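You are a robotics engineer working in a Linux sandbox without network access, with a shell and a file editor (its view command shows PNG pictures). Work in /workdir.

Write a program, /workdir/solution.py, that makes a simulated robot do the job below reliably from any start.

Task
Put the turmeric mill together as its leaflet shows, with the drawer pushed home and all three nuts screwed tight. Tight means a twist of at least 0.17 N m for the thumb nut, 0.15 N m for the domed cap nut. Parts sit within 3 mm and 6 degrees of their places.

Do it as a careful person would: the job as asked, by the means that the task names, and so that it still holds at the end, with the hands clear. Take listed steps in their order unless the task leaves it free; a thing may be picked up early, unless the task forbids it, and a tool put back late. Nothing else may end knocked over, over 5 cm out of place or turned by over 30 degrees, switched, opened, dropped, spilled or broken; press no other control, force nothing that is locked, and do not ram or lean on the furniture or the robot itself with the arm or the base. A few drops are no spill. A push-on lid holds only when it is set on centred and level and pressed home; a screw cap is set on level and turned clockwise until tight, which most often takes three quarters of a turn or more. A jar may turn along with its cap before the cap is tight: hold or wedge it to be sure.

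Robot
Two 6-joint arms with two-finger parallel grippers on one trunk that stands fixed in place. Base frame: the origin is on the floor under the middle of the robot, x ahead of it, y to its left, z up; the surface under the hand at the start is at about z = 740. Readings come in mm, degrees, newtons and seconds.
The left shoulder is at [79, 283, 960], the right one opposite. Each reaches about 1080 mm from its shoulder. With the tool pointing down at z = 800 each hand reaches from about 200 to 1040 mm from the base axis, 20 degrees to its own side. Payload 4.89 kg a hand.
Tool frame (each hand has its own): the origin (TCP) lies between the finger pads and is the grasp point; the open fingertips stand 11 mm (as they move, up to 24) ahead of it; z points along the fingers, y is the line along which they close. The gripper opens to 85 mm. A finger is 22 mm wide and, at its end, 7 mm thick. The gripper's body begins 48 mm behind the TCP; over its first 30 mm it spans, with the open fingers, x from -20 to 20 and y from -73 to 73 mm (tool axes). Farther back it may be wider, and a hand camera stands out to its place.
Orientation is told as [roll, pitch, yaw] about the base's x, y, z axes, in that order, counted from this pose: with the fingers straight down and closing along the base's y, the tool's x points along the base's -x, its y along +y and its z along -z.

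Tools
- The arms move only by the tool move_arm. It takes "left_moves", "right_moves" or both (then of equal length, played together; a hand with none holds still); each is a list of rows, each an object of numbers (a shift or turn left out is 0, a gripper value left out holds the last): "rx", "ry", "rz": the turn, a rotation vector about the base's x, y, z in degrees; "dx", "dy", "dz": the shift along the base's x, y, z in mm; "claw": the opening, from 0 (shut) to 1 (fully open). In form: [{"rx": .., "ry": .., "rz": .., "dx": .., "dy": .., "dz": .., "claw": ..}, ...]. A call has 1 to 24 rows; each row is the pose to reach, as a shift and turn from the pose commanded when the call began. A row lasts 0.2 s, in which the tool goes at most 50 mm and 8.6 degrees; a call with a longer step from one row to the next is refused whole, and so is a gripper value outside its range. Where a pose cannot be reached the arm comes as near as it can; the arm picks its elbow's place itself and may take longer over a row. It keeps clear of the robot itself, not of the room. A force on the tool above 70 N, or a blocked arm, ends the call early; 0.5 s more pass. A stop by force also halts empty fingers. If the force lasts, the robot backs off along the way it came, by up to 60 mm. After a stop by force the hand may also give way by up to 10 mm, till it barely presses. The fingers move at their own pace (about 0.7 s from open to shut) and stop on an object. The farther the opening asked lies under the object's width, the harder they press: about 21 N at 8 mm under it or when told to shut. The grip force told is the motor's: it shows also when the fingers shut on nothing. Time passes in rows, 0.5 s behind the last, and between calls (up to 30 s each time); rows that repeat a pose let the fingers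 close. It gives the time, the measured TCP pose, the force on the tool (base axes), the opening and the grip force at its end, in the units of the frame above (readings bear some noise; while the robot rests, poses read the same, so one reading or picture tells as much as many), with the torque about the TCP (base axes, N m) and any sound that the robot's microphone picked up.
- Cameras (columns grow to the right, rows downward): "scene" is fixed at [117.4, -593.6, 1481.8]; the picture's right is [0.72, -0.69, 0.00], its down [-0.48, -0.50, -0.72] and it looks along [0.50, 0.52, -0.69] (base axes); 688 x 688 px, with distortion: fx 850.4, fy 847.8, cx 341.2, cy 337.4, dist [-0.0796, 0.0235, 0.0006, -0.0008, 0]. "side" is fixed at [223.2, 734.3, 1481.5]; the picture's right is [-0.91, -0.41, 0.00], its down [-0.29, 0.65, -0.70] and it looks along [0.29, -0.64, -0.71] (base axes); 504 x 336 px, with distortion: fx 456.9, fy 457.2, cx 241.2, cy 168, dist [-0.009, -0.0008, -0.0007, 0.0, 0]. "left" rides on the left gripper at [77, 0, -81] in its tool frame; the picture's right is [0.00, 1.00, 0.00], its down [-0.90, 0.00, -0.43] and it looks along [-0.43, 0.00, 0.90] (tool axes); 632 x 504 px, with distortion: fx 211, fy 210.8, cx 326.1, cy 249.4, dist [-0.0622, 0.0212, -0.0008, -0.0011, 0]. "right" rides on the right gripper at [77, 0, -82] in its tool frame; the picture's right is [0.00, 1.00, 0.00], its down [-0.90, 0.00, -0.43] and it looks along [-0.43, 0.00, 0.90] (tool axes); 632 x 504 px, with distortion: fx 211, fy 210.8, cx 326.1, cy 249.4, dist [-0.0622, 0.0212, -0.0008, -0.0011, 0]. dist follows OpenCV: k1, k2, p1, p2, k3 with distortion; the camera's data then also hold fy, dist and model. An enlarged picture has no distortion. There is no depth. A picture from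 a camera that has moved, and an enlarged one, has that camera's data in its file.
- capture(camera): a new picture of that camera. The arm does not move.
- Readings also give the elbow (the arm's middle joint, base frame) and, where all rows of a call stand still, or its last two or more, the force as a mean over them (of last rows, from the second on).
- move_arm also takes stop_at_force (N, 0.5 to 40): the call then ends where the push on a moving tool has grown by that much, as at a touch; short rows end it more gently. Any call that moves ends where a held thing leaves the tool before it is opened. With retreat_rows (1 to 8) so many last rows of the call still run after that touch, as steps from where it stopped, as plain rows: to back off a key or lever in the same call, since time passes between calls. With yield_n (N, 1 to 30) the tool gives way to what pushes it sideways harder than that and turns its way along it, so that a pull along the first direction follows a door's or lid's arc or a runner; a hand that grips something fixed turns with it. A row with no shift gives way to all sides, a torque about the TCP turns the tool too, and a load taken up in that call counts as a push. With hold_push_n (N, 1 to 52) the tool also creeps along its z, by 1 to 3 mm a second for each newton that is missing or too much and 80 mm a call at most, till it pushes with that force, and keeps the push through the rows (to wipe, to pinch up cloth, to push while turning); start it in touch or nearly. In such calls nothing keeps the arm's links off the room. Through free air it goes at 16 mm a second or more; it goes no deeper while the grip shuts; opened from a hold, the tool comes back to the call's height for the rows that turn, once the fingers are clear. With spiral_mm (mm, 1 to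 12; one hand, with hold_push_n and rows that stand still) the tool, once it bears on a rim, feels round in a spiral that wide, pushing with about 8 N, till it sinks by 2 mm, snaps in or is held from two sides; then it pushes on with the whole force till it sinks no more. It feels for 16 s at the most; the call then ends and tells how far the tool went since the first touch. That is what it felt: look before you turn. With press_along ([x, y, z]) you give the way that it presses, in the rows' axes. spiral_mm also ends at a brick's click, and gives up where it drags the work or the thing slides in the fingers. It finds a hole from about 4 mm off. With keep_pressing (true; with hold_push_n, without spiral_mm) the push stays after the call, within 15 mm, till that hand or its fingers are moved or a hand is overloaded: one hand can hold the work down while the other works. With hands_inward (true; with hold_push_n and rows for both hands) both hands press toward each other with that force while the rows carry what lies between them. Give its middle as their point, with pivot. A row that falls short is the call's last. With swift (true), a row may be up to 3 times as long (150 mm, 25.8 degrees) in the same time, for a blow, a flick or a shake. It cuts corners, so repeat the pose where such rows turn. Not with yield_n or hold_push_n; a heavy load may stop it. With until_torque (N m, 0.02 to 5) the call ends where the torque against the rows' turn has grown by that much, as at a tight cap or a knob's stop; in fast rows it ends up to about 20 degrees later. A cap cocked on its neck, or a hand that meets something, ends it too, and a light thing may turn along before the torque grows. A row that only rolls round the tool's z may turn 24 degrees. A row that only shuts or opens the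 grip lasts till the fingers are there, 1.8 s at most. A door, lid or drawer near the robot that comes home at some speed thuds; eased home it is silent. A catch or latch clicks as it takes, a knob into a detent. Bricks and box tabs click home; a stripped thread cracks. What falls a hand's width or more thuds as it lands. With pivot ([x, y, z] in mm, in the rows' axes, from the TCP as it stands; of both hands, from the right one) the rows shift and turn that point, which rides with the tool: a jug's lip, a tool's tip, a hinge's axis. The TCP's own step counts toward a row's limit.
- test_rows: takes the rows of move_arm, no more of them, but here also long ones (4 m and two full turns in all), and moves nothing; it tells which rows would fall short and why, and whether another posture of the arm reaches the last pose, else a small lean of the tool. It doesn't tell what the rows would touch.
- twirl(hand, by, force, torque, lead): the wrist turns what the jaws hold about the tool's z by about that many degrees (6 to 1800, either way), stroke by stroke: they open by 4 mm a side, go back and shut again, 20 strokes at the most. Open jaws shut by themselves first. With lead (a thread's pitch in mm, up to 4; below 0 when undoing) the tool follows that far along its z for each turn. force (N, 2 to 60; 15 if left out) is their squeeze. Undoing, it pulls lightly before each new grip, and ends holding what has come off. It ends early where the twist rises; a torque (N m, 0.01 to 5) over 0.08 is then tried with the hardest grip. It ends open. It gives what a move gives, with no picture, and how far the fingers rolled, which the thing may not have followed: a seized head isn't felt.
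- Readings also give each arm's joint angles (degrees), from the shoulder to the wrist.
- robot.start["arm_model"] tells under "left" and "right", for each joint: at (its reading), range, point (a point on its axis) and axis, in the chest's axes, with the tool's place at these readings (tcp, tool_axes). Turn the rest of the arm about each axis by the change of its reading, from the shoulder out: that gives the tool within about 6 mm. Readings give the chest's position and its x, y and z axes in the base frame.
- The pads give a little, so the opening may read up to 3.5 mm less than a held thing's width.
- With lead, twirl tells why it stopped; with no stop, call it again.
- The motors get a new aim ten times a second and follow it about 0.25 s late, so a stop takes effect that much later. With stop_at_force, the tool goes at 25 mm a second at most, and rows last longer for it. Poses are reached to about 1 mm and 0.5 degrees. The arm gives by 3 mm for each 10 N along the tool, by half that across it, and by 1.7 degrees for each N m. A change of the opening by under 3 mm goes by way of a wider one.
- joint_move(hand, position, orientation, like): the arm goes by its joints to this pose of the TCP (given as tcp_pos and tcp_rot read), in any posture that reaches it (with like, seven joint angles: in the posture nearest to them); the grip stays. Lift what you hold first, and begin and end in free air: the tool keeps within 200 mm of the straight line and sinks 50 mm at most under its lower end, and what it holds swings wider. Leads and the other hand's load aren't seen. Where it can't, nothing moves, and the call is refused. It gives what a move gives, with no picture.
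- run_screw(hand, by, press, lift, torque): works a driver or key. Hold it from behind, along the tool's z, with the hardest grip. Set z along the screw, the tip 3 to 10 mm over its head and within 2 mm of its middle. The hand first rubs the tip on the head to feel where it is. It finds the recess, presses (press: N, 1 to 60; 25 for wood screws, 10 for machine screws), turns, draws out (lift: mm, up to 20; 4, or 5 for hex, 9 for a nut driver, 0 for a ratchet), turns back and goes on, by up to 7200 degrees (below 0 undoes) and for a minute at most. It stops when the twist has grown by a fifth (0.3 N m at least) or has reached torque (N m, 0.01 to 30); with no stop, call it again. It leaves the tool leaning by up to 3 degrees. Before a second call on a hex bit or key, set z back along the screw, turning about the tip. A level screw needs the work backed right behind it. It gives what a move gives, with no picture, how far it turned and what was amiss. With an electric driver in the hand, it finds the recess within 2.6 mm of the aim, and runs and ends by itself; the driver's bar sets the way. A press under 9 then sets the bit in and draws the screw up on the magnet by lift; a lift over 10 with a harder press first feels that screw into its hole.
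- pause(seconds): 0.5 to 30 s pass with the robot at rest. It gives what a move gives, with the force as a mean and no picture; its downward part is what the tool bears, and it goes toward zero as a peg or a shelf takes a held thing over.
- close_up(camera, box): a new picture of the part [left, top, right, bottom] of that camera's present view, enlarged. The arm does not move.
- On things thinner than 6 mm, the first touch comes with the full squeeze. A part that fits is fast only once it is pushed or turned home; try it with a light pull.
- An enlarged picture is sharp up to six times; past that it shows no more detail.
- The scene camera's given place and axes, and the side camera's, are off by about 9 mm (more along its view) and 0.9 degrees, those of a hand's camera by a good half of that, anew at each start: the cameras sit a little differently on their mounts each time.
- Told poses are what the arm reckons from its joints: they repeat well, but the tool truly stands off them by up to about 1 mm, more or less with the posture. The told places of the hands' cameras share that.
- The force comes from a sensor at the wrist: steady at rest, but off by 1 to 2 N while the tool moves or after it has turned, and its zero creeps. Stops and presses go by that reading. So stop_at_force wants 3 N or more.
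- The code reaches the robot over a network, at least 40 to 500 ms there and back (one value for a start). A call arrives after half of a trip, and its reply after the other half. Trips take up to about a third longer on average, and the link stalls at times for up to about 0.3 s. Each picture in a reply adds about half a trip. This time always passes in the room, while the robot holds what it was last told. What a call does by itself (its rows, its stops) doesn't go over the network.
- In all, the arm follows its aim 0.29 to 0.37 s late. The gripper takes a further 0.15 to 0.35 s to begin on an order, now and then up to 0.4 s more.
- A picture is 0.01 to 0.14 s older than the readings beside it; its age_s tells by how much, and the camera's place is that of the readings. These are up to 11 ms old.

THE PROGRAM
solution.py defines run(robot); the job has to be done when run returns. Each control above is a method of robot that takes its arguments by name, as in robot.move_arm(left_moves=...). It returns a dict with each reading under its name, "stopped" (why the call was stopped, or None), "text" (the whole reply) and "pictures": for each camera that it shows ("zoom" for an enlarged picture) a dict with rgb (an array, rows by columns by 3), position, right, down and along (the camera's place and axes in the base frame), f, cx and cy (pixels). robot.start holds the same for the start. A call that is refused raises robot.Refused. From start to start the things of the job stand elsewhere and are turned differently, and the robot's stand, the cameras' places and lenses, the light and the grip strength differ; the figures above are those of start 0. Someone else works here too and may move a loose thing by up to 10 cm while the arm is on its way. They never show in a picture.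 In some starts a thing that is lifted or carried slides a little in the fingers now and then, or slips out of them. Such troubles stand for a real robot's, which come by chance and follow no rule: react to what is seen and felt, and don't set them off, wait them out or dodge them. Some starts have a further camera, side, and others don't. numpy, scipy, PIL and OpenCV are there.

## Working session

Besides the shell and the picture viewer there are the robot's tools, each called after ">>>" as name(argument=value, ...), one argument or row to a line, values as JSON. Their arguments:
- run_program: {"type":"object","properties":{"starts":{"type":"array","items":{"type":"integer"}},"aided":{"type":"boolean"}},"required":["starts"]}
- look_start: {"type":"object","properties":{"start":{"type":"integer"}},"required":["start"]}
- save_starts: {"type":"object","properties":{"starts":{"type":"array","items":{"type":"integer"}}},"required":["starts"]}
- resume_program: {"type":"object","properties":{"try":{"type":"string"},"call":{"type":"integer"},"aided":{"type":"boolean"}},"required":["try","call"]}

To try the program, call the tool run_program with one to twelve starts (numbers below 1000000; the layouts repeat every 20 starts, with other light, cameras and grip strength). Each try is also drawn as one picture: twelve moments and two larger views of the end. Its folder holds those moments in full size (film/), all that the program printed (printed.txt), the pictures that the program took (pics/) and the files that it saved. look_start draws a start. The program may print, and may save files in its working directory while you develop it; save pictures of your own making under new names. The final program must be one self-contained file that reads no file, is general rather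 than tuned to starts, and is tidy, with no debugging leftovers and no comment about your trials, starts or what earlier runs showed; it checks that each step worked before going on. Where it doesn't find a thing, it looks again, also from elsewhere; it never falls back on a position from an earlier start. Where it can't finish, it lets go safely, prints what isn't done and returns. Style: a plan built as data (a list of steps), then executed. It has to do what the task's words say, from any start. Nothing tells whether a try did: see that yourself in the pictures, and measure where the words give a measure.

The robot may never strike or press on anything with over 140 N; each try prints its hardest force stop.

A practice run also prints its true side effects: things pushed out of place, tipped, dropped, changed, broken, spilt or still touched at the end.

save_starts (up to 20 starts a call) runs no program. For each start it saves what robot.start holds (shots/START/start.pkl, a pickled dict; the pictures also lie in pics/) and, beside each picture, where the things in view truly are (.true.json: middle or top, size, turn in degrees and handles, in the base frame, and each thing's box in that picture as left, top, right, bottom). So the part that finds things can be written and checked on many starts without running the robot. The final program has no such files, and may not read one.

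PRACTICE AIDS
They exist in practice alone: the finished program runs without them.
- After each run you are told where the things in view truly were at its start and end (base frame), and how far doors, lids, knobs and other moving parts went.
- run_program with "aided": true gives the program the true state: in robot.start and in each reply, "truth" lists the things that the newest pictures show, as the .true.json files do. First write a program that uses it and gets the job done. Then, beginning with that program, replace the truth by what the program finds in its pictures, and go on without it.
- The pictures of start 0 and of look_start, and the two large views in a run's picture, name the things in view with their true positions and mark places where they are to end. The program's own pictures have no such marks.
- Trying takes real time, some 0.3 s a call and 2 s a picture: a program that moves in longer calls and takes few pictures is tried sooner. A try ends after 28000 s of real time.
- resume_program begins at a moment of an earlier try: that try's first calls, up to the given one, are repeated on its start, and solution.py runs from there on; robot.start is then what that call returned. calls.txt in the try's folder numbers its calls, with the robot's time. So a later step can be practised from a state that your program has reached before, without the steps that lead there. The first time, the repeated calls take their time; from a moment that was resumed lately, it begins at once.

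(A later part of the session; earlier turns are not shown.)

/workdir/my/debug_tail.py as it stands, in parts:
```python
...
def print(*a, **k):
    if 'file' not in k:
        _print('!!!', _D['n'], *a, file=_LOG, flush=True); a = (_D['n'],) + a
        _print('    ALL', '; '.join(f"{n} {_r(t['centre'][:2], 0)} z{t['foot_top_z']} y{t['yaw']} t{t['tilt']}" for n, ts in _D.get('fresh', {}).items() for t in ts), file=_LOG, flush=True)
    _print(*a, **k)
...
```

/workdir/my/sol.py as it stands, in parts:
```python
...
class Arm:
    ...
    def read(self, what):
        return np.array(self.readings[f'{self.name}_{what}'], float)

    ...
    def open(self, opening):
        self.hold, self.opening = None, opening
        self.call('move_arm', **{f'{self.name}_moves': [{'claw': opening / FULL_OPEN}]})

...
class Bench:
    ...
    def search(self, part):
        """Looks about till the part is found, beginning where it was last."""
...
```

>>> run_program(
  starts=[1,3,4,5,7,8,9,10,11,12,13,17],
  aided=true,
)

```text
start 1: the program ran to its end; ended at 1091 s after 497 calls; force stops 0; side effects: none; picture: runs/017_start1/film.png
truly, at the start (base frame, mm): mill box middle [606.0, -118.0, 787.0], turned -94.0 degrees; mill drawer middle [637.0, 83.0, 761.0], turned -76.0 degrees; ring burr middle [755.0, 79.0, 755.0], turned -18.0 degrees; burr shaft middle [777.0, -25.0, 803.0], turned -71.0 degrees; mill hopper middle [646.0, -312.0, 766.0], turned -92.0 degrees; hopper lid middle [389.0, 64.0, 753.0], turned -94.0 degrees; grind collar middle [422.0, -142.0, 746.0], turned -90.0 degrees; mill crank middle [753.0, -232.0, 758.0], turned -86.0 degrees; thumb nut middle [721.0, -8.0, 748.0], turned -147.0 degrees; thumb nut middle [722.0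, -88.0, 748.0], turned -50.0 degrees; domed cap nut middle [486.0, -241.0, 750.0], turned -75.0 degrees; day turntable middle [640.0, -525.0, 767.0], turned -90.0 degrees; mill leaflet middle [924.0, -115.0, 873.0], turned -90.0 degrees; bearing ring middle [775.0, -615.0, 746.0], turned -90.0 degrees; column sleeve middle [772.0, -692.0, 764.0], turned -90.0 degrees; carousel foot middle [640.0, -740.0, 815.0], turned -90.0 degrees
truly, at the end (base frame, mm): mill box middle [606.0, -118.0, 787.0], turned -94.0 degrees; mill drawer middle [574.0, -116.0, 773.0], turned -94.0 degrees; ring burr middle [606.0, -118.0, 815.0], turned -22.0 degrees; burr shaft middle [606.0, -117.0, 863.0], turned -85.0 degrees; mill hopper middle [606.0, -118.0, 844.0], turned -94.0 degrees; hopper lid middle [606.0, -117.0, 876.0], turned -98.0 degrees; grind collar middle [606.0, -117.0, 896.0], turned -96.0 degrees; mill crank middle [604.0, -155.0, 922.0], turned -93.0 degrees; thumb nut middle [554.0, -58.0, 830.0], turned -168.0 degrees; thumb nut middle [658.0, -178.0, 830.0], turned -59.0 degrees; domed cap nut middle [606.0, -117.0, 924.0], turned -158.0 degrees; day turntable middle [640.0, -525.0, 767.0], turned -90.0 degrees; carousel foot middle [640.0, -740.0, 815.0], turned -90.0 degrees
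259 Could not screw the second thumb nut tight: the right arm fell short.
497 The mill is put together.

start 3: the program ran to its end; ended at 1017 s after 442 calls; force stops 0; side effects: none; picture: runs/017_start3/film.png
truly, at the start (base frame, mm): mill box middle [668.0, -109.0, 787.0], turned -103.0 degrees; mill drawer middle [702.0, 63.0, 761.0], turned 167.0 degrees; ring burr middle [491.0, -2.0, 755.0], turned -20.0 degrees; burr shaft middle [807.0, -51.0, 803.0], turned -121.0 degrees; mill hopper middle [702.0, -303.0, 766.0], turned -90.0 degrees; hopper lid middle [674.0, 198.0, 753.0], turned -154.0 degrees; grind collar middle [578.0, 79.0, 746.0], turned -53.0 degrees; mill crank middle [818.0, -227.0, 758.0], turned -76.0 degrees; thumb nut middle [550.0, -337.0, 748.0], turned -21.0 degrees; thumb nut middle [498.0, -175.0, 748.0], turned 51.0 degrees; domed cap nut middle [519.0, -71.0, 750.0], turned 166.0 degrees; day turntable middle [690.0, -525.0, 767.0], turned -90.0 degrees
truly, at the end (base frame, mm): mill box middle [668.0, -109.0, 787.0], turned -103.0 degrees; mill drawer middle [637.0, -102.0, 773.0], turned -103.0 degrees; ring burr middle [668.0, -109.0, 815.0], turned -18.0 degrees; burr shaft middle [668.0, -108.0, 863.0], turned 102.0 degrees; mill hopper middle [668.0, -108.0, 844.0], turned -103.0 degrees; hopper lid middle [668.0, -109.0, 876.0], turned -151.0 degrees; grind collar middle [668.0, -109.0, 896.0], turned -40.0 degrees; mill crank middle [658.0, -146.0, 922.0], turned -105.0 degrees; thumb nut middle [626.0, -42.0, 830.0], turned -31.0 degrees; thumb nut middle [710.0, -176.0, 830.0], turned -129.0 degrees; domed cap nut middle [668.0, -108.0, 924.0], turned -37.0 degrees; day turntable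 middle [690.0, -525.0, 767.0], turned -90.0 degrees
42 Could not slide the drawer in: the drawer has slid in the fingers.
87 Could not stand the burr shaft in it: the burr shaft has slipped out of the fingers.
442 The mill is put together.

start 4: the program ran to its end; ended at 946 s after 443 calls; force stops 0; side effects: none; picture: runs/017_start4/film.png
truly, at the start (base frame, mm): mill box middle [663.0, -31.0, 787.0], turned -89.0 degrees; mill drawer middle [542.0, 275.0, 761.0], turned 164.0 degrees; ring burr middle [703.0, 189.0, 755.0], turned 44.0 degrees; burr shaft middle [798.0, 71.0, 803.0], turned -68.0 degrees; mill hopper middle [707.0, -199.0, 766.0], turned -90.0 degrees; hopper lid middle [482.0, 100.0, 753.0], turned -71.0 degrees; grind collar middle [760.0, 325.0, 746.0], turned -42.0 degrees; mill crank middle [820.0, -206.0, 758.0], turned 79.0 degrees; thumb nut middle [776.0, -12.0, 748.0], turned 120.0 degrees; thumb nut middle [518.0, 1.0, 748.0], turned -77.0 degrees; domed cap nut middle [511.0, -66.0, 750.0], turned -15.0 degrees; day turntable middle [690.0, -425.0, 767.0], turned -90.0 degrees; bearing ring middle [825.0, -515.0, 746.0], turned -90.0 degrees
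truly, at the end (base frame, mm): mill box middle [663.0, -31.0, 787.0], turned -89.0 degrees; mill drawer middle [631.0, -31.0, 773.0], turned -89.0 degrees; ring burr middle [663.0, -31.0, 815.0], turned 46.0 degrees; burr shaft middle [663.0, -30.0, 863.0], turned 32.0 degrees; mill hopper middle [664.0, -31.0, 844.0], turned -88.0 degrees; hopper lid middle [663.0, -30.0, 876.0], turned -70.0 degrees; grind collar middle [663.0, -30.0, 896.0], turned -40.0 degrees; mill crank middle [662.0, -68.0, 922.0], turned -91.0 degrees; thumb nut middle [720.0, -85.0, 830.0], turned 107.0 degrees; thumb nut middle [606.0, 24.0, 830.0], turned -79.0 degrees; domed cap nut middle [663.0, -30.0, 924.0], turned 22.0 degrees; day turntable middle [690.0, -425.0, 767.0], turned -90.0 degrees; carousel foot middle [690.0, -640.0, 815.0], turned -90.0 degrees
443 The mill is put together.

start 5: the program ran to its end; ended at 1101 s after 490 calls; force stops 0; side effects: none; picture: runs/017_start5/film.png
truly, at the start (base frame, mm): mill box middle [643.0, 107.0, 787.0], turned -86.0 degrees; mill drawer middle [424.0, 183.0, 761.0], turned 29.0 degrees; ring burr middle [649.0, 447.0, 755.0], turned -37.0 degrees; burr shaft middle [784.0, 241.0, 803.0], turned -60.0 degrees; mill hopper middle [697.0, -92.0, 766.0], turned -73.0 degrees; hopper lid middle [553.0, 272.0, 753.0], turned -115.0 degrees; grind collar middle [757.0, 361.0, 746.0], turned -43.0 degrees; mill crank middle [448.0, 32.0, 758.0], turned 88.0 degrees; thumb nut middle [818.0, 59.0, 748.0], turned -134.0 degrees; thumb nut middle [527.0, -208.0, 748.0], turned -178.0 degrees; domed cap nut middle [816.0, -94.0, 750.0], turned 4.0 degrees; day turntable middle [690.0, -325.0, 767.0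], turned -90.0 degrees
truly, at the end (base frame, mm): mill box middle [642.0, 106.0, 787.0], turned -87.0 degrees; mill drawer middle [611.0, 104.0, 773.0], turned -87.0 degrees; ring burr middle [643.0, 106.0, 815.0], turned -34.0 degrees; burr shaft middle [642.0, 107.0, 863.0], turned -56.0 degrees; mill hopper middle [643.0, 106.0, 844.0], turned -87.0 degrees; hopper lid middle [642.0, 106.0, 876.0], turned -111.0 degrees; grind collar middle [642.0, 107.0, 896.0], turned -40.0 degrees; mill crank middle [642.0, 146.0, 921.0], turned 89.0 degrees; thumb nut middle [701.0, 53.0, 830.0], turned 83.0 degrees; thumb nut middle [584.0, 159.0, 830.0], turned -154.0 degrees; domed cap nut middle [771.0, 106.0, 750.0], turned 13.0 degrees; carousel foot middle [690.0, -540.0, 815.0], turned -90.0 degrees; day turntable middle [690.0, -325.0, 767.0], turned -90.0 degrees; ginger shot bottle middle [715.0, -668.0, 782.0], turned -99.0 degrees
45 Could not slide the drawer in: the drawer caught on the box.
56 Could not slide the drawer in: the drawer has slid in the fingers.
202 Could not screw the second thumb nut tight: the thumb nut has slipped out of the fingers.
279 Could not screw the second thumb nut tight: the right arm fell short.
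351 Could not screw the cap nut tight: the cap nut has slipped out of the fingers.
354 Could not screw the cap nut tight: the right arm fell short.
356 While backing off: the right arm fell short.
399 Could not screw the cap nut tight: the cap nut did not go in.
440 Could not screw the cap nut tight: the cap nut did not go in.
481 Could not screw the cap nut tight: the cap nut did not go in.
490 Not done: screw the cap nut tight; point the crank as the leaflet shows.

start 7: the program ran to its end; ended at 950 s after 453 calls; force stops 0; side effects: none; picture: runs/017_start7/film.png
truly, at the start (base frame, mm): mill box middle [543.0, 41.0, 787.0], turned -98.0 degrees; mill drawer middle [581.0, 227.0, 761.0], turned 15.0 degrees; ring burr middle [474.0, 250.0, 755.0], turned 53.0 degrees; burr shaft middle [665.0, 34.0, 803.0], turned -92.0 degrees; mill hopper middle [589.0, -161.0, 766.0], turned -77.0 degrees; hopper lid middle [591.0, 367.0, 753.0], turned -128.0 degrees; grind collar middle [332.0, 173.0, 746.0], turned -152.0 degrees; mill crank middle [700.0, 240.0, 758.0], turned 117.0 degrees; thumb nut middle [715.0, -233.0, 748.0], turned -28.0 degrees; thumb nut middle [702.0, -46.0, 748.0], turned -106.0 degrees; domed cap nut middle [477.0, -205.0, 750.0], turned 78.0 degrees; day turntable middle [590.0, -375.0, 767.0], turned -90.0 degrees; mill leaflet middle [864.0, 71.0, 873.0], turned -94.0 degrees; bearing ring middle [725.0, -465.0, 746.0], turned -90.0 degrees
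truly, at the end (base frame, mm): mill box middle [543.0, 41.0, 787.0], turned -98.0 degrees; mill drawer middle [512.0, 46.0, 773.0], turned -98.0 degrees; ring burr middle [543.0, 41.0, 815.0], turned 60.0 degrees; burr shaft middle [543.0, 41.0, 863.0], turned -87.0 degrees; mill hopper middle [543.0, 42.0, 844.0], turned -98.0 degrees; hopper lid middle [543.0, 41.0, 876.0], turned -120.0 degrees; grind collar middle [543.0, 41.0, 896.0], turned -144.0 degrees; mill crank middle [545.0, -2.0, 914.0], turned -88.0 degrees; thumb nut middle [495.0, 105.0, 830.0], turned -32.0 degrees; thumb nut middle [591.0, -22.0, 830.0], turned 42.0 degrees; domed cap nut middle [571.0, 164.0, 750.0], turned -88.0 degrees; day turntable middle [590.0, -375.0, 767.0], turned -90.0 degrees; carousel foot middle [590.0, -590.0, 815.0], turned -90.0 degrees; column sleeve middle [722.0, -542.0, 764.0], turned -90.0 degrees; ginger shot bottle middle [615.0, -718.0, 782.0], turned -99.0 degrees; bearing ring middle [725.0, -465.0, 746.0], turned -90.0 degrees
286 Could not put the crank on: the crank has slipped out of the fingers.
299 Could not put the crank on: the crank has slipped out of the fingers.
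328 Could not screw the cap nut tight: the cap nut has slipped out of the fingers.
343 Could not screw the cap nut tight: the cap nut has slid in the fingers.
356 Could not screw the cap nut tight: the cap nut has slid in the fingers.
401 Could not screw the cap nut tight: the cap nut did not go in.
444 Could not screw the cap nut tight: the cap nut did not go in.
453 Not done: screw the cap nut tight; point the crank as the leaflet shows.

start 8: the program ran to its end; ended at 639 s after 341 calls; force stops 0; side effects: none; picture: runs/017_start8/film.png
truly, at the start (base frame, mm): mill box middle [654.0, 14.0, 787.0], turned -90.0 degrees; mill drawer middle [463.0, 13.0, 761.0], turned -66.0 degrees; ring burr middle [661.0, 195.0, 755.0], turned -168.0 degrees; burr shaft middle [788.0, 93.0, 803.0], turned -95.0 degrees; mill hopper middle [653.0, -159.0, 766.0], turned -90.0 degrees; hopper lid middle [778.0, 376.0, 753.0], turned 42.0 degrees; grind collar middle [584.0, 366.0, 746.0], turned 114.0 degrees; mill crank middle [798.0, -31.0, 758.0], turned 110.0 degrees; thumb nut middle [787.0, -149.0, 748.0], turned 49.0 degrees; thumb nut middle [517.0, -123.0, 748.0], turned 85.0 degrees; domed cap nut middle [523.0, -200.0, 750.0], turned -7.0 degrees; day turntable middle [690.0, -375.0, 767.0], turned -90.0 degrees
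truly, at the end (base frame, mm): mill box middle [654.0, 14.0, 787.0], turned -90.0 degrees; mill drawer middle [622.0, 14.0, 773.0], turned -90.0 degrees; ring burr middle [654.0, 14.0, 815.0], turned -168.0 degrees; burr shaft middle [789.0, 92.0, 803.0], turned -104.0 degrees; mill hopper middle [653.0, -159.0, 766.0], turned -90.0 degrees; hopper lid middle [778.0, 376.0, 753.0], turned 42.0 degrees; grind collar middle [584.0, 366.0, 746.0], turned 114.0 degrees; mill crank middle [806.0, -33.0, 758.0], turned 66.0 degrees; thumb nut middle [787.0, -149.0, 748.0], turned 49.0 degrees; thumb nut middle [517.0, -123.0, 748.0], turned 85.0 degrees; domed cap nut middle [523.0, -200.0, 750.0], turned -7.0 degrees; day turntable middle [690.0, -375.0, 767.0], turned -90.0 degrees; carousel foot middle [690.0, -590.0, 815.0], turned -90.0 degrees; ginger shot bottle middle [715.0, -718.0, 782.0], turned -99.0 degrees
35 Could not slide the drawer in: the drawer caught on the box.
77 Could not stand the burr shaft in it: the burr shaft has slipped out of the fingers.
143 Could not stand the burr shaft in it: the burr shaft could not be taken.
208 Could not stand the burr shaft in it: the burr shaft could not be taken.
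273 Could not stand the burr shaft in it: the burr shaft could not be taken.
338 Could not stand the burr shaft in it: the burr shaft could not be taken.
341 Not done: stand the burr shaft in it; set the hopper on its studs; screw the first thumb nut tight; screw the second thumb nut tight; put the lid on; put the collar on; put the crank on; screw the cap nut tight; point the crank as the leaflet shows.

start 9: the program crashed; ended at 110 s after 52 calls; force stops 0; side effects: ml drawer is still touched; picture: runs/017_start9/film.png
truly, at the start (base frame, mm): mill box middle [467.0, -67.0, 787.0], turned -89.0 degrees; mill drawer middle [540.0, 65.0, 761.0], turned 88.0 degrees; ring burr middle [429.0, 231.0, 755.0], turned 155.0 degrees; burr shaft middle [647.0, -3.0, 803.0], turned -69.0 degrees; mill hopper middle [648.0, -265.0, 766.0], turned -105.0 degrees; hopper lid middle [574.0, 230.0, 753.0], turned 108.0 degrees; grind collar middle [411.0, 144.0, 746.0], turned 84.0 degrees; mill crank middle [711.0, -104.0, 758.0], turned -98.0 degrees; thumb nut middle [636.0, 95.0, 748.0], turned 66.0 degrees; thumb nut middle [490.0, -175.0, 748.0], turned -61.0 degrees; domed cap nut middle [533.0, -243.0, 750.0], turned -62.0 degrees; mill leaflet middle [873.0, -126.0, 873.0], turned -88.0 degrees; day turntable middle [590.0, -475.0, 767.0], turned -90.0 degrees
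truly, at the end (base frame, mm): mill box middle [467.0, -67.0, 787.0], turned -89.0 degrees; mill drawer middle [467.0, -67.0, 879.0], turned -88.0 degrees; ring burr middle [429.0, 231.0, 755.0], turned 155.0 degrees; burr shaft middle [647.0, -3.0, 803.0], turned -69.0 degrees; mill hopper middle [648.0, -265.0, 766.0], turned -105.0 degrees; hopper lid middle [574.0, 230.0, 753.0], turned 108.0 degrees; grind collar middle [411.0, 144.0, 746.0], turned 84.0 degrees; mill crank middle [711.0, -104.0, 758.0], turned -98.0 degrees; thumb nut middle [636.0, 95.0, 748.0], turned 66.0 degrees; thumb nut middle [490.0, -175.0, 748.0], turned -61.0 degrees; domed cap nut middle [533.0, -243.0, 750.0], turned -62.0 degrees; mill leaflet middle [873.0, -126.0, 873.0], turned -88.0 degrees; compress cloth middle [773.0, 575.0, 749.0], its own corners [[662.0, 719.0, 741.0], [856.0, 717.0, 744.0], [868.0, 447.0, 741.0], [669.0, 439.0, 741.0]], 45% lying open
xception, another exception occurred:

Traceback (most recent call last):
  File "solution.py", line 1760, in run
    try: _run(robot)
         ~~~~^^^^^^^
  File "solution.py", line 1614, in run
    while done < len(PLAN) and attempt(job, *PLAN[done]):
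                               ~~~~~~~^^^^^^^^^^^^^^^^^^
  File "solution.py", line 1734, in _attempt
    try: return _attempt0(job, name, *a)
                ~~~~~~~~~^^^^^^^^^^^^^^^
  File "solution.py", line 1603, in attempt
    print(f'Could not {name}: {trouble}.')
    ~~~~~^^^^^^^^^^^^^^^^^^^^^^^^^^^^^^^^^
  File "solution.py", line 1741, in print
    _print('    ALL', '; '.join(f"{n} {_r(t['centre'][:2], 0)} z{t['foot_top_z']} y{t['yaw']} t{t['tilt']}" for n, ts in _D.get('fresh', {}).items() for t in ts), file=_LOG, flush=True)
                      ~~~~~~~~~^^^^^^^^^^^^^^^^^^^^^^^^^^^^^^^^^^^^^^^^^^^^^^^^^^^^^^^^^^^^^^^^^^^^^^^^^^^^^^^^^^^^^^^^^^^^^^^^^^^^^^^^^^^^^^^^^^^^^^^^^^^^^^^^^^
  File "solution.py", line 1741, in <genexpr>
    _print('    ALL', '; '.join(f"{n} {_r(t['centre'][:2], 0)} z{t['foot_top_z']} y{t['yaw']} t{t['tilt']}" for n, ts in _D.get('fresh', {}).items() for t in ts), file=_LOG, flush=True)
                                                                 ~^^^^^^^^^^^^^^
KeyError: 'foot_top_z'

During handling of the above exception, another exception occurred:

Traceback (most recent call last):
  File "solution.py", line 1763, in run
    _log(_tb.format_exc()); print(_tb.format_exc()[-500:])
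                            ~~~~~^^^^^^^^^^^^^^^^^^^^^^^^^
  File "solution.py", line 1741, in print
    _print('    ALL', '; '.join(f"{n} {_r(t['centre'][:2], 0)} z{t['foot_top_z']} y{t['yaw']} t{t['tilt']}" for n, ts in _D.get('fresh', {}).items() for t in ts), file=_LOG, flush=True)
                      ~~~~~~~~~^^^^^^^^^^^^^^^^^^^^^^^^^^^^^^^^^^^^^^^^^^^^^^^^^^^^^^^^^^^^^^^^^^^^^^^^^^^^^^^^^^^^^^^^^^^^^^^^^^^^^^^^^^^^^^^^^^^^^^^^^^^^^^^^^^
  File "solution.py", line 1741, in <genexpr>
    _print('    ALL', '; '.join(f"{n} {_r(t['centre'][:2], 0)} z{t['foot_top_z']} y{t['yaw']} t{t['tilt']}" for n, ts in _D.get('fresh', {}).items() for t in ts), file=_LOG, flush=True)
                                                                 ~^^^^^^^^^^^^^^
KeyError: 'foot_top_z'

start 10: the program ran to its end; ended at 878 s after 394 calls; force stops 0; side effects: none; picture: runs/017_start10/film.png
truly, at the start (base frame, mm): mill box middle [459.0, -49.0, 787.0], turned 72.0 degrees; mill drawer middle [642.0, 54.0, 761.0], turned 113.0 degrees; ring burr middle [786.0, 136.0, 755.0], turned -92.0 degrees; burr shaft middle [751.0, 47.0, 803.0], turned -110.0 degrees; mill hopper middle [623.0, -314.0, 766.0], turned -82.0 degrees; hopper lid middle [508.0, 151.0, 753.0], turned 16.0 degrees; grind collar middle [653.0, -53.0, 746.0], turned 177.0 degrees; mill crank middle [746.0, -321.0, 758.0], turned -80.0 degrees; thumb nut middle [440.0, -268.0, 748.0], turned 99.0 degrees; thumb nut middle [535.0, -457.0, 748.0], turned 31.0 degrees; domed cap nut middle [488.0, -375.0, 750.0], turned -119.0 degrees; day turntable middle [690.0, -525.0, 767.0], turned -90.0 degrees
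truly, at the end (base frame, mm): mill box middle [459.0, -49.0, 787.0], turned 72.0 degrees; mill drawer middle [489.0, -59.0, 773.0], turned 72.0 degrees; ring burr middle [459.0, -49.0, 815.0], turned -101.0 degrees; burr shaft middle [458.0, -49.0, 863.0], turned 173.0 degrees; mill hopper middle [460.0, -48.0, 844.0], turned -107.0 degrees; hopper lid middle [458.0, -49.0, 876.0], turned 10.0 degrees; grind collar middle [458.0, -49.0, 896.0], turned 174.0 degrees; mill crank middle [469.0, -12.0, 922.0], turned 74.0 degrees; thumb nut middle [495.0, -119.0, 830.0], turned -99.0 degrees; thumb nut middle [423.0, 21.0, 830.0], turned 4.0 degrees; domed cap nut middle [458.0, -49.0, 924.0], turned 96.0 degrees; day turntable middle [690.0, -525.0, 767.0], turned -90.0 degrees
33 Could not slide the drawer in: the collar has slipped out of the fingers.
61 Could not set the ring burr in: the ring burr has slipped out of the fingers.
394 The mill is put together.

start 11: the program ran to its end; ended at 911 s after 411 calls; force stops 0; side effects: none; picture: runs/017_start11/film.png
truly, at the start (base frame, mm): mill box middle [569.0, 34.0, 787.0], turned -102.0 degrees; mill drawer middle [493.0, 203.0, 761.0], turned -92.0 degrees; ring burr middle [717.0, 242.0, 755.0], turned -78.0 degrees; burr shaft middle [654.0, 212.0, 803.0], turned -105.0 degrees; mill hopper middle [598.0, -158.0, 766.0], turned -77.0 degrees; hopper lid middle [458.0, 313.0, 753.0], turned -79.0 degrees; grind collar middle [587.0, 301.0, 746.0], turned 89.0 degrees; mill crank middle [729.0, -110.0, 758.0], turned -69.0 degrees; thumb nut middle [340.0, 76.0, 748.0], turned 46.0 degrees; thumb nut middle [730.0, 20.0, 748.0], turned -18.0 degrees; domed cap nut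 middle [452.0, -146.0, 750.0], turned 106.0 degrees; day turntable middle [590.0, -375.0, 767.0], turned -90.0 degrees; bearing ring middle [725.0, -465.0, 746.0], turned -90.0 degrees; mill leaflet middle [877.0, 54.0, 873.0], turned -91.0 degrees; column sleeve middle [722.0, -542.0, 764.0], turned -90.0 degrees
truly, at the end (base frame, mm): mill box middle [569.0, 34.0, 787.0], turned -103.0 degrees; mill drawer middle [538.0, 40.0, 773.0], turned -103.0 degrees; ring burr middle [570.0, 35.0, 815.0], turned -75.0 degrees; burr shaft middle [569.0, 34.0, 863.0], turned 134.0 degrees; mill hopper middle [570.0, 35.0, 844.0], turned -102.0 degrees; hopper lid middle [569.0, 34.0, 876.0], turned -70.0 degrees; grind collar middle [569.0, 34.0, 896.0], turned 91.0 degrees; mill crank middle [562.0, -3.0, 922.0], turned -102.0 degrees; thumb nut middle [612.0, -32.0, 830.0], turned 156.0 degrees; thumb nut middle [527.0, 101.0, 830.0], turned 5.0 degrees; domed cap nut middle [569.0, 34.0, 924.0], turned -63.0 degrees; day turntable middle [590.0, -375.0, 767.0], turned -90.0 degrees; carousel foot middle [590.0, -590.0, 815.0], turned -90.0 degrees; column sleeve middle [722.0, -542.0, 764.0], turned -90.0 degrees; ginger shot bottle middle [615.0, -718.0, 782.0], turned -99.0 degrees; bearing ring middle [725.0, -465.0, 746.0], turned -90.0 degrees
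78 Could not set the hopper on its studs: the hopper has slid in the fingers.
411 The mill is put together.

start 12: the program ran to its end; ended at 574 s after 347 calls; force stops 0; side effects: none; picture: runs/017_start12/film.png
truly, at the start (base frame, mm): mill box middle [631.0, -42.0, 787.0], turned -90.0 degrees; mill drawer middle [610.0, 131.0, 761.0], turned -84.0 degrees; ring burr middle [628.0, 227.0, 755.0], turned 112.0 degrees; burr shaft middle [745.0, 4.0, 803.0], turned -113.0 degrees; mill hopper middle [619.0, -230.0, 766.0], turned -94.0 degrees; hopper lid middle [755.0, 305.0, 753.0], turned 66.0 degrees; grind collar middle [724.0, 97.0, 746.0], turned 22.0 degrees; mill crank middle [770.0, -106.0, 758.0], turned -64.0 degrees; thumb nut middle [417.0, -94.0, 748.0], turned 3.0 degrees; thumb nut middle [477.0, 30.0, 748.0], turned 63.0 degrees; domed cap nut middle [410.0, 43.0, 750.0], turned -87.0 degrees
truly, at the end (base frame, mm): mill box middle [631.0, -42.0, 787.0], turned -90.0 degrees; mill drawer middle [599.0, -42.0, 773.0], turned -90.0 degrees; ring burr middle [631.0, -41.0, 815.0], turned 111.0 degrees; burr shaft middle [631.0, -41.0, 863.0], turned -114.0 degrees; mill hopper middle [630.0, -41.0, 844.0], turned -91.0 degrees; hopper lid middle [755.0, 305.0, 753.0], turned 66.0 degrees; grind collar middle [724.0, 97.0, 746.0], turned 22.0 degrees; mill crank middle [770.0, -106.0, 758.0], turned -64.0 degrees; thumb nut middle [376.0, -22.0, 751.0], turned -1.0 degrees; thumb nut middle [575.0, 15.0, 830.0], turned 149.0 degrees; domed cap nut middle [410.0, 43.0, 750.0], turned -87.0 degrees; day turntable middle [640.0, -425.0, 767.0], turned -90.0 degrees; carousel foot middle [640.0, -640.0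, 815.0], turned -90.0 degrees; bearing ring middle [775.0, -515.0, 746.0], turned -90.0 degrees; column sleeve middle [772.0, -592.0, 764.0], turned -90.0 degrees
85 Could not set the hopper on its studs: the hopper has slid in the fingers.
204 Could not screw the second thumb nut tight: the thumb nut has slipped out of the fingers.
242 Could not screw the second thumb nut tight: the thumb nut could not be taken.
278 Could not screw the second thumb nut tight: the thumb nut could not be taken.
308 Could not screw the second thumb nut tight: the thumb nut could not be taken.
344 Could not screw the second thumb nut tight: the thumb nut could not be taken.
347 Not done: screw the second thumb nut tight; put the lid on; put the collar on; put the crank on; screw the cap nut tight; point the crank as the leaflet shows.

start 13: the program ran to its end; ended at 888 s after 419 calls; force stops 0; side effects: none; picture: runs/017_start13/film.png
truly, at the start (base frame, mm): mill box middle [663.0, -26.0, 787.0], turned 72.0 degrees; mill drawer middle [774.0, 136.0, 761.0], turned 98.0 degrees; ring burr middle [651.0, 160.0, 755.0], turned -106.0 degrees; burr shaft middle [792.0, 47.0, 803.0], turned -80.0 degrees; mill hopper middle [743.0, -248.0, 766.0], turned -107.0 degrees; hopper lid middle [613.0, 283.0, 753.0], turned 45.0 degrees; grind collar middle [789.0, 271.0, 746.0], turned 135.0 degrees; mill crank middle [567.0, -247.0, 758.0], turned 51.0 degrees; thumb nut middle [830.0, -13.0, 748.0], turned -10.0 degrees; thumb nut middle [590.0, 105.0, 748.0], turned -83.0 degrees; domed cap nut middle [469.0, -203.0, 750.0], turned 163.0 degrees; day turntable middle [690.0, -475.0, 767.0], turned -90.0 degrees
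truly, at the end (base frame, mm): mill box middle [663.0, -26.0, 787.0], turned 72.0 degrees; mill drawer middle [693.0, -36.0, 773.0], turned 72.0 degrees; ring burr middle [663.0, -26.0, 815.0], turned -109.0 degrees; burr shaft middle [662.0, -26.0, 863.0], turned -46.0 degrees; mill hopper middle [663.0, -25.0, 844.0], turned -108.0 degrees; hopper lid middle [662.0, -26.0, 876.0], turned 40.0 degrees; grind collar middle [662.0, -26.0, 896.0], turned 132.0 degrees; mill crank middle [673.0, 11.0, 922.0], turned 73.0 degrees; thumb nut middle [626.0, 44.0, 830.0], turned -83.0 degrees; thumb nut middle [699.0, -96.0, 830.0], turned 90.0 degrees; domed cap nut middle [662.0, -26.0, 924.0], turned 140.0 degrees; day turntable middle [690.0, -475.0, 767.0], turned -90.0 degrees; carousel foot middle [690.0, -690.0, 815.0], turned -90.0 degrees
419 The mill is put together.

start 17: the program ran to its end; ended at 969 s after 406 calls; force stops 0; side effects: none; picture: runs/017_start17/film.png
truly, at the start (base frame, mm): mill box middle [631.0, -18.0, 787.0], turned -86.0 degrees; mill drawer middle [633.0, 289.0, 761.0], turned 168.0 degrees; ring burr middle [497.0, 101.0, 755.0], turned 112.0 degrees; burr shaft middle [643.0, 133.0, 803.0], turned -75.0 degrees; mill hopper middle [631.0, -223.0, 766.0], turned -81.0 degrees; hopper lid middle [763.0, 309.0, 753.0], turned 45.0 degrees; grind collar middle [454.0, 190.0, 746.0], turned -119.0 degrees; mill crank middle [759.0, -146.0, 758.0], turned -89.0 degrees; thumb nut middle [745.0, 22.0, 748.0], turned 7.0 degrees; thumb nut middle [745.0, -254.0, 748.0], turned 178.0 degrees; domed cap nut middle [503.0, -94.0, 750.0], turned -52.0 degrees; day turntable middle [640.0, -425.0, 767.0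], turned -90.0 degrees; bearing ring middle [775.0, -515.0, 746.0], turned -90.0 degrees; column sleeve middle [772.0, -592.0, 764.0], turned -90.0 degrees; carousel foot middle [640.0, -640.0, 815.0], turned -90.0 degrees; carousel leaflet middle [939.0, -640.0, 873.0], turned -90.0 degrees
truly, at the end (base frame, mm): mill box middle [631.0, -18.0, 787.0], turned -86.0 degrees; mill drawer middle [599.0, -21.0, 773.0], turned -86.0 degrees; ring burr middle [631.0, -18.0, 815.0], turned 113.0 degrees; burr shaft middle [631.0, -18.0, 863.0], turned 60.0 degrees; mill hopper middle [630.0, -18.0, 844.0], turned -86.0 degrees; hopper lid middle [631.0, -18.0, 876.0], turned 48.0 degrees; grind collar middle [631.0, -18.0, 896.0], turned -108.0 degrees; mill crank middle [633.0, -56.0, 922.0], turned -88.0 degrees; thumb nut middle [690.0, -71.0, 830.0], turned -165.0 degrees; thumb nut middle [571.0, 34.0, 830.0], turned -177.0 degrees; domed cap nut middle [631.0, -18.0, 924.0], turned 85.0 degrees; day turntable middle [640.0, -425.0, 767.0], turned -90.0 degrees; carousel foot middle [640.0, -640.0, 815.0], turned -90.0 degrees; bearing ring middle [775.0, -515.0, 746.0], turned -90.0 degrees; column sleeve middle [772.0, -592.0, 764.0], turned -90.0 degrees
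51 Could not set the ring burr in: the ring burr has slipped out of the fingers.
323 Could not screw the cap nut tight: the cap nut has slid in the fingers.
406 The mill is put together.
```

```bash
cd /workdir/my
sed -i "s/z{t\['foot_top_z'\]} y{t\['yaw'\]} t{t\['tilt'\]}\" for n, ts in _D.get('fresh', {}).items() for t in ts)/z{t['foot_top_z']} y{t['yaw']} t{t['tilt']}\" for n, ts in _D.get('fresh', {}).items() for t in ts if 'foot_top_z' in t)/" debug_tail.py; grep -c "if 'foot_top_z' in t" debug_tail.py
python3 - <<'E'
import glob,re
for f in sorted(glob.glob('/workdir/runs/017*/log.txt')):
    L=open(f).read().split('\n')
    for i,l in enumerate(L):
        if 'slipped out' in l:
            name=re.search(r'the ([a-z ]+) has slipped',l.split(':')[1]).group(1)
            j=i
            while ' shut<' not in L[j]: j-=1
            print('==',f.split('/')[3],name)
            for k in L[j:i]:
                m=re.match(r'(\d+) (\S+) (\w) (\S+) (\d+) .*?(\[.*?\]) (\[.*?\]) F.* w (\S+) (\S+) (.*)',k)
                if m: print('  ',m.group(1),m.group(2),m.group(4)[:18],m.group(5),m.group(6),m.group(8),m.group(10)[:130].replace('the held thing','')) 
            print('   ->',[x for x in L[i+1][8:].split('; ') if name.split()[-1] in x.split('[')[0]])
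E
```

```text
1
== 017_start10 collar
   32 67.9 shut<pick<fetch<cl 1 [652.5, -53.7, 765.5] 38.0  
   33 70.7 move<travel<set_do 5 [709.8, -50.3, 789.8] 0.0 STOP ['stopped in row 5 (right hand):  left the tool; the commanded pose is now the measured one']
   -> ['grind collar [701.0, -50.0] z[740.0, 753.0] y177.0 t0']
== 017_start10 ring burr
   60 133.1 shut<pick<fetch<fi 1 [785.7, 136.9, 781.5] 47.2  
   61 136.1 move<travel<insert 16 [569.4, 14.1, 885.7] 0.0 STOP ['heard: thud', 'stopped in row 12 (left hand):  left the tool; the commanded pose is now the measured one']
   -> ['ring burr [719.0, 100.0] z[740.0, 770.0] y-99.0 t0', 'burr shaft [751.0, 47.0] z[740.0, 866.0] y-110.0 t0']
== 017_start12 thumb nut
   203 409.9 shut<pick<fetch<ti 1 [416.4, -93.7, 769.3] 22.8  
   204 412.3 move<travel<insert 24 [442.4, -94.2, 941.1] 0.0 STOP ['heard: thud', 'stopped in row 9 (right hand):  left the tool; the commanded pose is now the measured one']
   -> ['thumb nut [376.0, -22.0] z[740.0, 763.0] y-1.0 t90', 'thumb nut [575.0, 15.0] z[822.0, 838.0] y149.0 t0', 'domed cap nut [410.0, 43.0] z[740.0, 761.0] y-87.0 t0']
== 017_start17 ring burr
   50 133.3 shut<pick<fetch<fi 1 [497.2, 100.9, 782.4] 47.7  
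   51 135.8 move<travel<insert 11 [577.6, 27.3, 893.5] 0.0 STOP ['stopped in row 9 (left hand):  left the tool; the commanded pose is now the measured one']
   -> ['ring burr [498.0, 74.0] z[740.0, 770.0] y110.0 t0', 'burr shaft [643.0, 133.0] z[740.0, 866.0] y-75.0 t0']
== 017_start3 burr shaft
   86 209.3 shut<pick<fetch<fi 1 [808.8, -52.0, 837.6] 12.0  
   87 211.4 move<travel<insert 11 [778.6, -65.0, 943.3] 0.0 STOP ['stopped in row 7 (right hand):  left the tool; the commanded pose is now the measured one']
   -> ['burr shaft [808.0, -51.0] z[740.0, 866.0] y-123.0 t0']
== 017_start5 thumb nut
   201 477.5 shut<pick<fetch<ti 1 [817.8, 58.5, 769.4] 23.7  
   202 479.9 move<travel<insert 24 [815.1, 57.9, 911.3] 0.0 STOP ['stopped in row 8 (right hand):  left the tool; the commanded pose is now the measured one']
   -> ['thumb nut [818.0, 55.0] z[740.0, 756.0] y-112.0 t0', 'thumb nut [583.0, 159.0] z[822.0, 838.0] y-154.0 t0', 'domed cap nut [816.0, -94.0] z[740.0, 761.0] y4.0 t0']
== 017_start5 cap nut
   350 812.1 shut<pick<fetch<ti 1 [817.1, -93.7, 768.4] 24.1  
   351 815.8 move<travel<insert 17 [690.9, 51.6, 969.3] 0.0 STOP ['heard: thud', 'stopped in row 14 (right hand):  left the tool; the commanded pose is now the measured one']
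   -> ['thumb nut [702.0, 54.0] z[822.0, 838.0] y83.0 t0', 'thumb nut [584.0, 159.0] z[822.0, 838.0] y-154.0 t0', 'domed cap nut [693.0, -106.0] z[739.0, 762.0] y-165.0 t177']
== 017_start7 crank
   285 623.6 shut<pick<fetch<fi 1 [706.3, 227.9, 765.7] 14.0  
   286 625.6 move<travel<insert 24 [706.5, 228.2, 964.6] 0.0 STOP ['stopped in row 7 (left hand):  left the tool; the commanded pose is now the measured one']
   -> ['mill crank [713.0, 231.0] z[740.0, 777.0] y114.0 t0']
== 017_start7 crank
   298 648.0 shut<pick<fetch<fi 1 [718.6, 217.9, 766.6] 14.0  
   299 651.4 move<travel<insert 24 [677.6, 172.3, 967.8] 0.0 STOP ['heard: thud', 'stopped in row 15 (left hand):  left the tool; the commanded pose is now the measured one']
   -> ['mill crank [701.0, 212.0] z[740.0, 777.0] y96.0 t0']
== 017_start7 cap nut
   327 708.0 shut<pick<fetch<ti 1 [410.9, 22.9, 767.3] 23.6  
   328 710.3 move<travel<insert 24 [416.1, 24.4, 969.8] 0.0 STOP ['heard: thud', 'stopped in row 9 (left hand):  left the tool; the commanded pose is now the measured one']
   -> ['thumb nut [495.0, 105.0] z[822.0, 838.0] y-32.0 t0', 'thumb nut [591.0, -22.0] z[822.0, 838.0] y41.0 t0', 'domed cap nut [341.0, 112.0] z[735.0, 767.0] y-31.0 t153']
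== 017_start8 burr shaft
   76 147.8 shut<pick<fetch<fi 1 [788.1, 92.8, 836.7] 12.0  
   77 149.8 move<travel<insert 11 [739.2, 64.7, 939.3] 0.0 STOP ['stopped in row 8 (left hand):  left the tool; the commanded pose is now the measured one']
   -> ['burr shaft [789.0, 92.0] z[740.0, 866.0] y-104.0 t0']
== 017_start9 drawer
   30 62.1 shut<pick<fetch<in 1 [573.6, 63.8, 776.3] 72.0  
   31 67.6 move<travel<insert 24 [449.7, -49.8, 894.3] 72.0  
   32 69.3 move<travel<insert 4 [431.4, -67.2, 896.1] 72.0  
   34 71.7 move<travel<insert 7 [295.4, -71.8, 845.7] 72.0  
   35 74.6 move<insert_drawer 11 [296.1, -72.6, 793.6] 72.0  
   36 76.7 move<insert_drawer 19 [320.8, -73.0, 797.4] 29.9 STOP ['stopped in row 8 (left hand):  left the tool; the commanded pose is now the measured one']
   -> ['mill drawer [334.0, -66.0] z[740.0, 783.0] y-88.0 t0']
```

```bash
cd /workdir/my; cat > strokes.py <<'E'
import re,sys
what=sys.argv[1]
for run in sys.argv[2:]:
    print('==',run); out=[]; step=''; L=open(f'/workdir/runs/{run}/log.txt').read().split('\n')
    for i,l in enumerate(L):
        if l.startswith('###'):
            if out: print(' '.join(out))
            out=[]; step=l
        m=re.match(r"(\d+) ([\d.]+) [lr] (\S+) (\d+) (\{.*?\})? ?(\[.*?\]) (\[.*?\]) F (\[.*?\]) T (\[.*?\]) w (\S+) (\S+) (STOP)?",l)
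        if not m: continue
        n,t,kind,rows,kw,p,r,F,T,w,g,st=m.groups(); Tz=round(eval(T)[2]*100)
        if what=='w':
            if 'wrench' in kind: out.append(f"{Tz}" if float(w)<28 else f"({Tz})")
            elif st and 'torque' in (kw or ''): out.append(f"\n  {n} g{float(g):.0f} ut{eval(kw)['until_torque']:.2f} {Tz}:")
        elif ('cap' in step or 'point' in step or 'hand_over' in kind) and float(w)<28:
            t=[x for x in L[i+1:i+3] if x.startswith('      T')]
            v=re.findall(r'(shaft|crank|p nut) (\S+) z(\d+) t(\d+)',t[0]) if t else []
            d={a:(int(b),int(c),int(e)) for a,b,c,e in v}
            if len(d)==3: out.append(f"{'w' if 'wrench' in kind else 'P' if 'point' in step else ''}{(d['shaft'][0]-d['crank'][0])%360}/{d['p nut'][1]-900}")
    print(' '.join(out))
E
python3 strokes.py c 017_start{1,3,4,10,11,13,17} | cut -c1-600; python3 strokes.py w 017_start{1,3,4,10,17} | grep -v '^$' | cut -c1-200
```

```text
== 017_start1
195/-160
34/19 226/19 29/19 221/19 78/19 261/18 98/18 301/18 120/18 316/18 166/18 6/17 209/17 48/17 256/17 95/16 290/16 117/16 326/16 183/16 23/16 218/16 83/15 269/15 74/15 245/15 70/15 241/14 72/14 247/14 105/14 258/14 89/14 7/13 7/13 w8/13 w8/13 w8/13 w8/13 w8/13 w8/13 w7/13 w7/13 w7/13 w7/13
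P8/13

== 017_start3
149/-160
57/19 323/19 177/18 58/18 269/18 151/18 34/17 269/17 139/17 350/17 244/16 90/16 337/16 234/15 109/15 341/15 204/14 72/14 289/14 207/14 207/13 w207/13 w206/13 w207/13 w207/13 w207/13 w207/13 w207/13 w207/13 w207/13 w206/13
P207/13 P207/13 P207/13

== 017_start4
205/-160
30/19 271/19 116/19 302/19 146/18 353/18 178/18 358/18 191/18 26/18 208/17 32/17 209/17 28/17 204/17 28/17 235/16 80/16 265/16 95/16 277/16 107/16 300/15 161/15 358/15 198/15 32/15 212/15 51/14 243/14 119/14 297/14 130/14 123/13 w123/13 w123/13 w123/13 w123/13 w123/13 w123/13
P123/13 P123/13

== 017_start10
157/-160
3/19 247/19 144/19 46/18 282/18 173/18 77/17 343/17 176/17 95/16 345/16 228/16 111/15 349/15 234/15 115/14 339/14 197/14 100/13 100/13 w100/13 w100/13 w100/13 w100/13 w100/13 w100/13 w100/13 w99/13 w99/13 w99/13 w99/13 w99/13
P100/13

== 017_start11
168/-160
58/19 258/19 114/19 341/18 182/18 20/18 245/18 96/18 288/17 134/17 324/17 173/17 4/17 214/16 46/16 246/16 80/16 287/16 140/15 330/15 177/15 15/15 227/15 70/14 269/14 147/14 12/14 236/13 236/13 w236/13 w236/14 236/13 w236/13 w236/13 w236/13 w236/13
P236/13 P236/13

== 017_start13
189/-160
41/19 212/19 58/19 279/19 108/18 314/18 173/18 12/18 227/18 89/17 286/17 149/17 334/17 162/17 343/16 165/16 19/16 208/16 73/16 297/15 73/16 307/15 182/15 58/15 270/14 135/14 272/14 132/14 283/14 241/13 w242/13 w242/13 w242/13 w242/13 w242/13 w242/13 w242/13 w242/13 w242/13 w241/13 w242/13
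P242/13

== 017_start17
198/-160
92/19 19/19 252/18 172/18 89/18 330/17 228/17 93/17 25/16 241/16 118/16 354/15 267/15 161/15 40/14 324/14 151/14 148/13 w148/13 w148/13 w148/13 w148/13 w148/13 w148/13
P148/13 P148/13

== 017_start1
  155 g20 ut0.09 -15: (1) (1) (0) (0) 9 3 -3 (-2) (0) (-4) (0) (-2) 
  167 g21 ut0.09 -27: (1) (-4) (1) (-4) 8 4 -1 (-4) (3) (-4) (2) (-4) 
  179 g21 ut0.09 -7: (0) (0) (1) (1) 8 11 14 19 16 22 21 14 (-5) (0) (-5) (0) (-3)Traceback (most recent call last):
  File "/workdir/my/strokes.py", line 14, in <module>
    elif st and 'torque' in (kw or ''): out.append(f"\n  {n} g{float(g):.0f} ut{eval(kw)['until_torque']:.2f} {Tz}:")
                                                                                ~~~~^^^^
  File "<string>", line 1, in <module>
NameError: name 'np' is not defined. Did you mean: 'n'?
```

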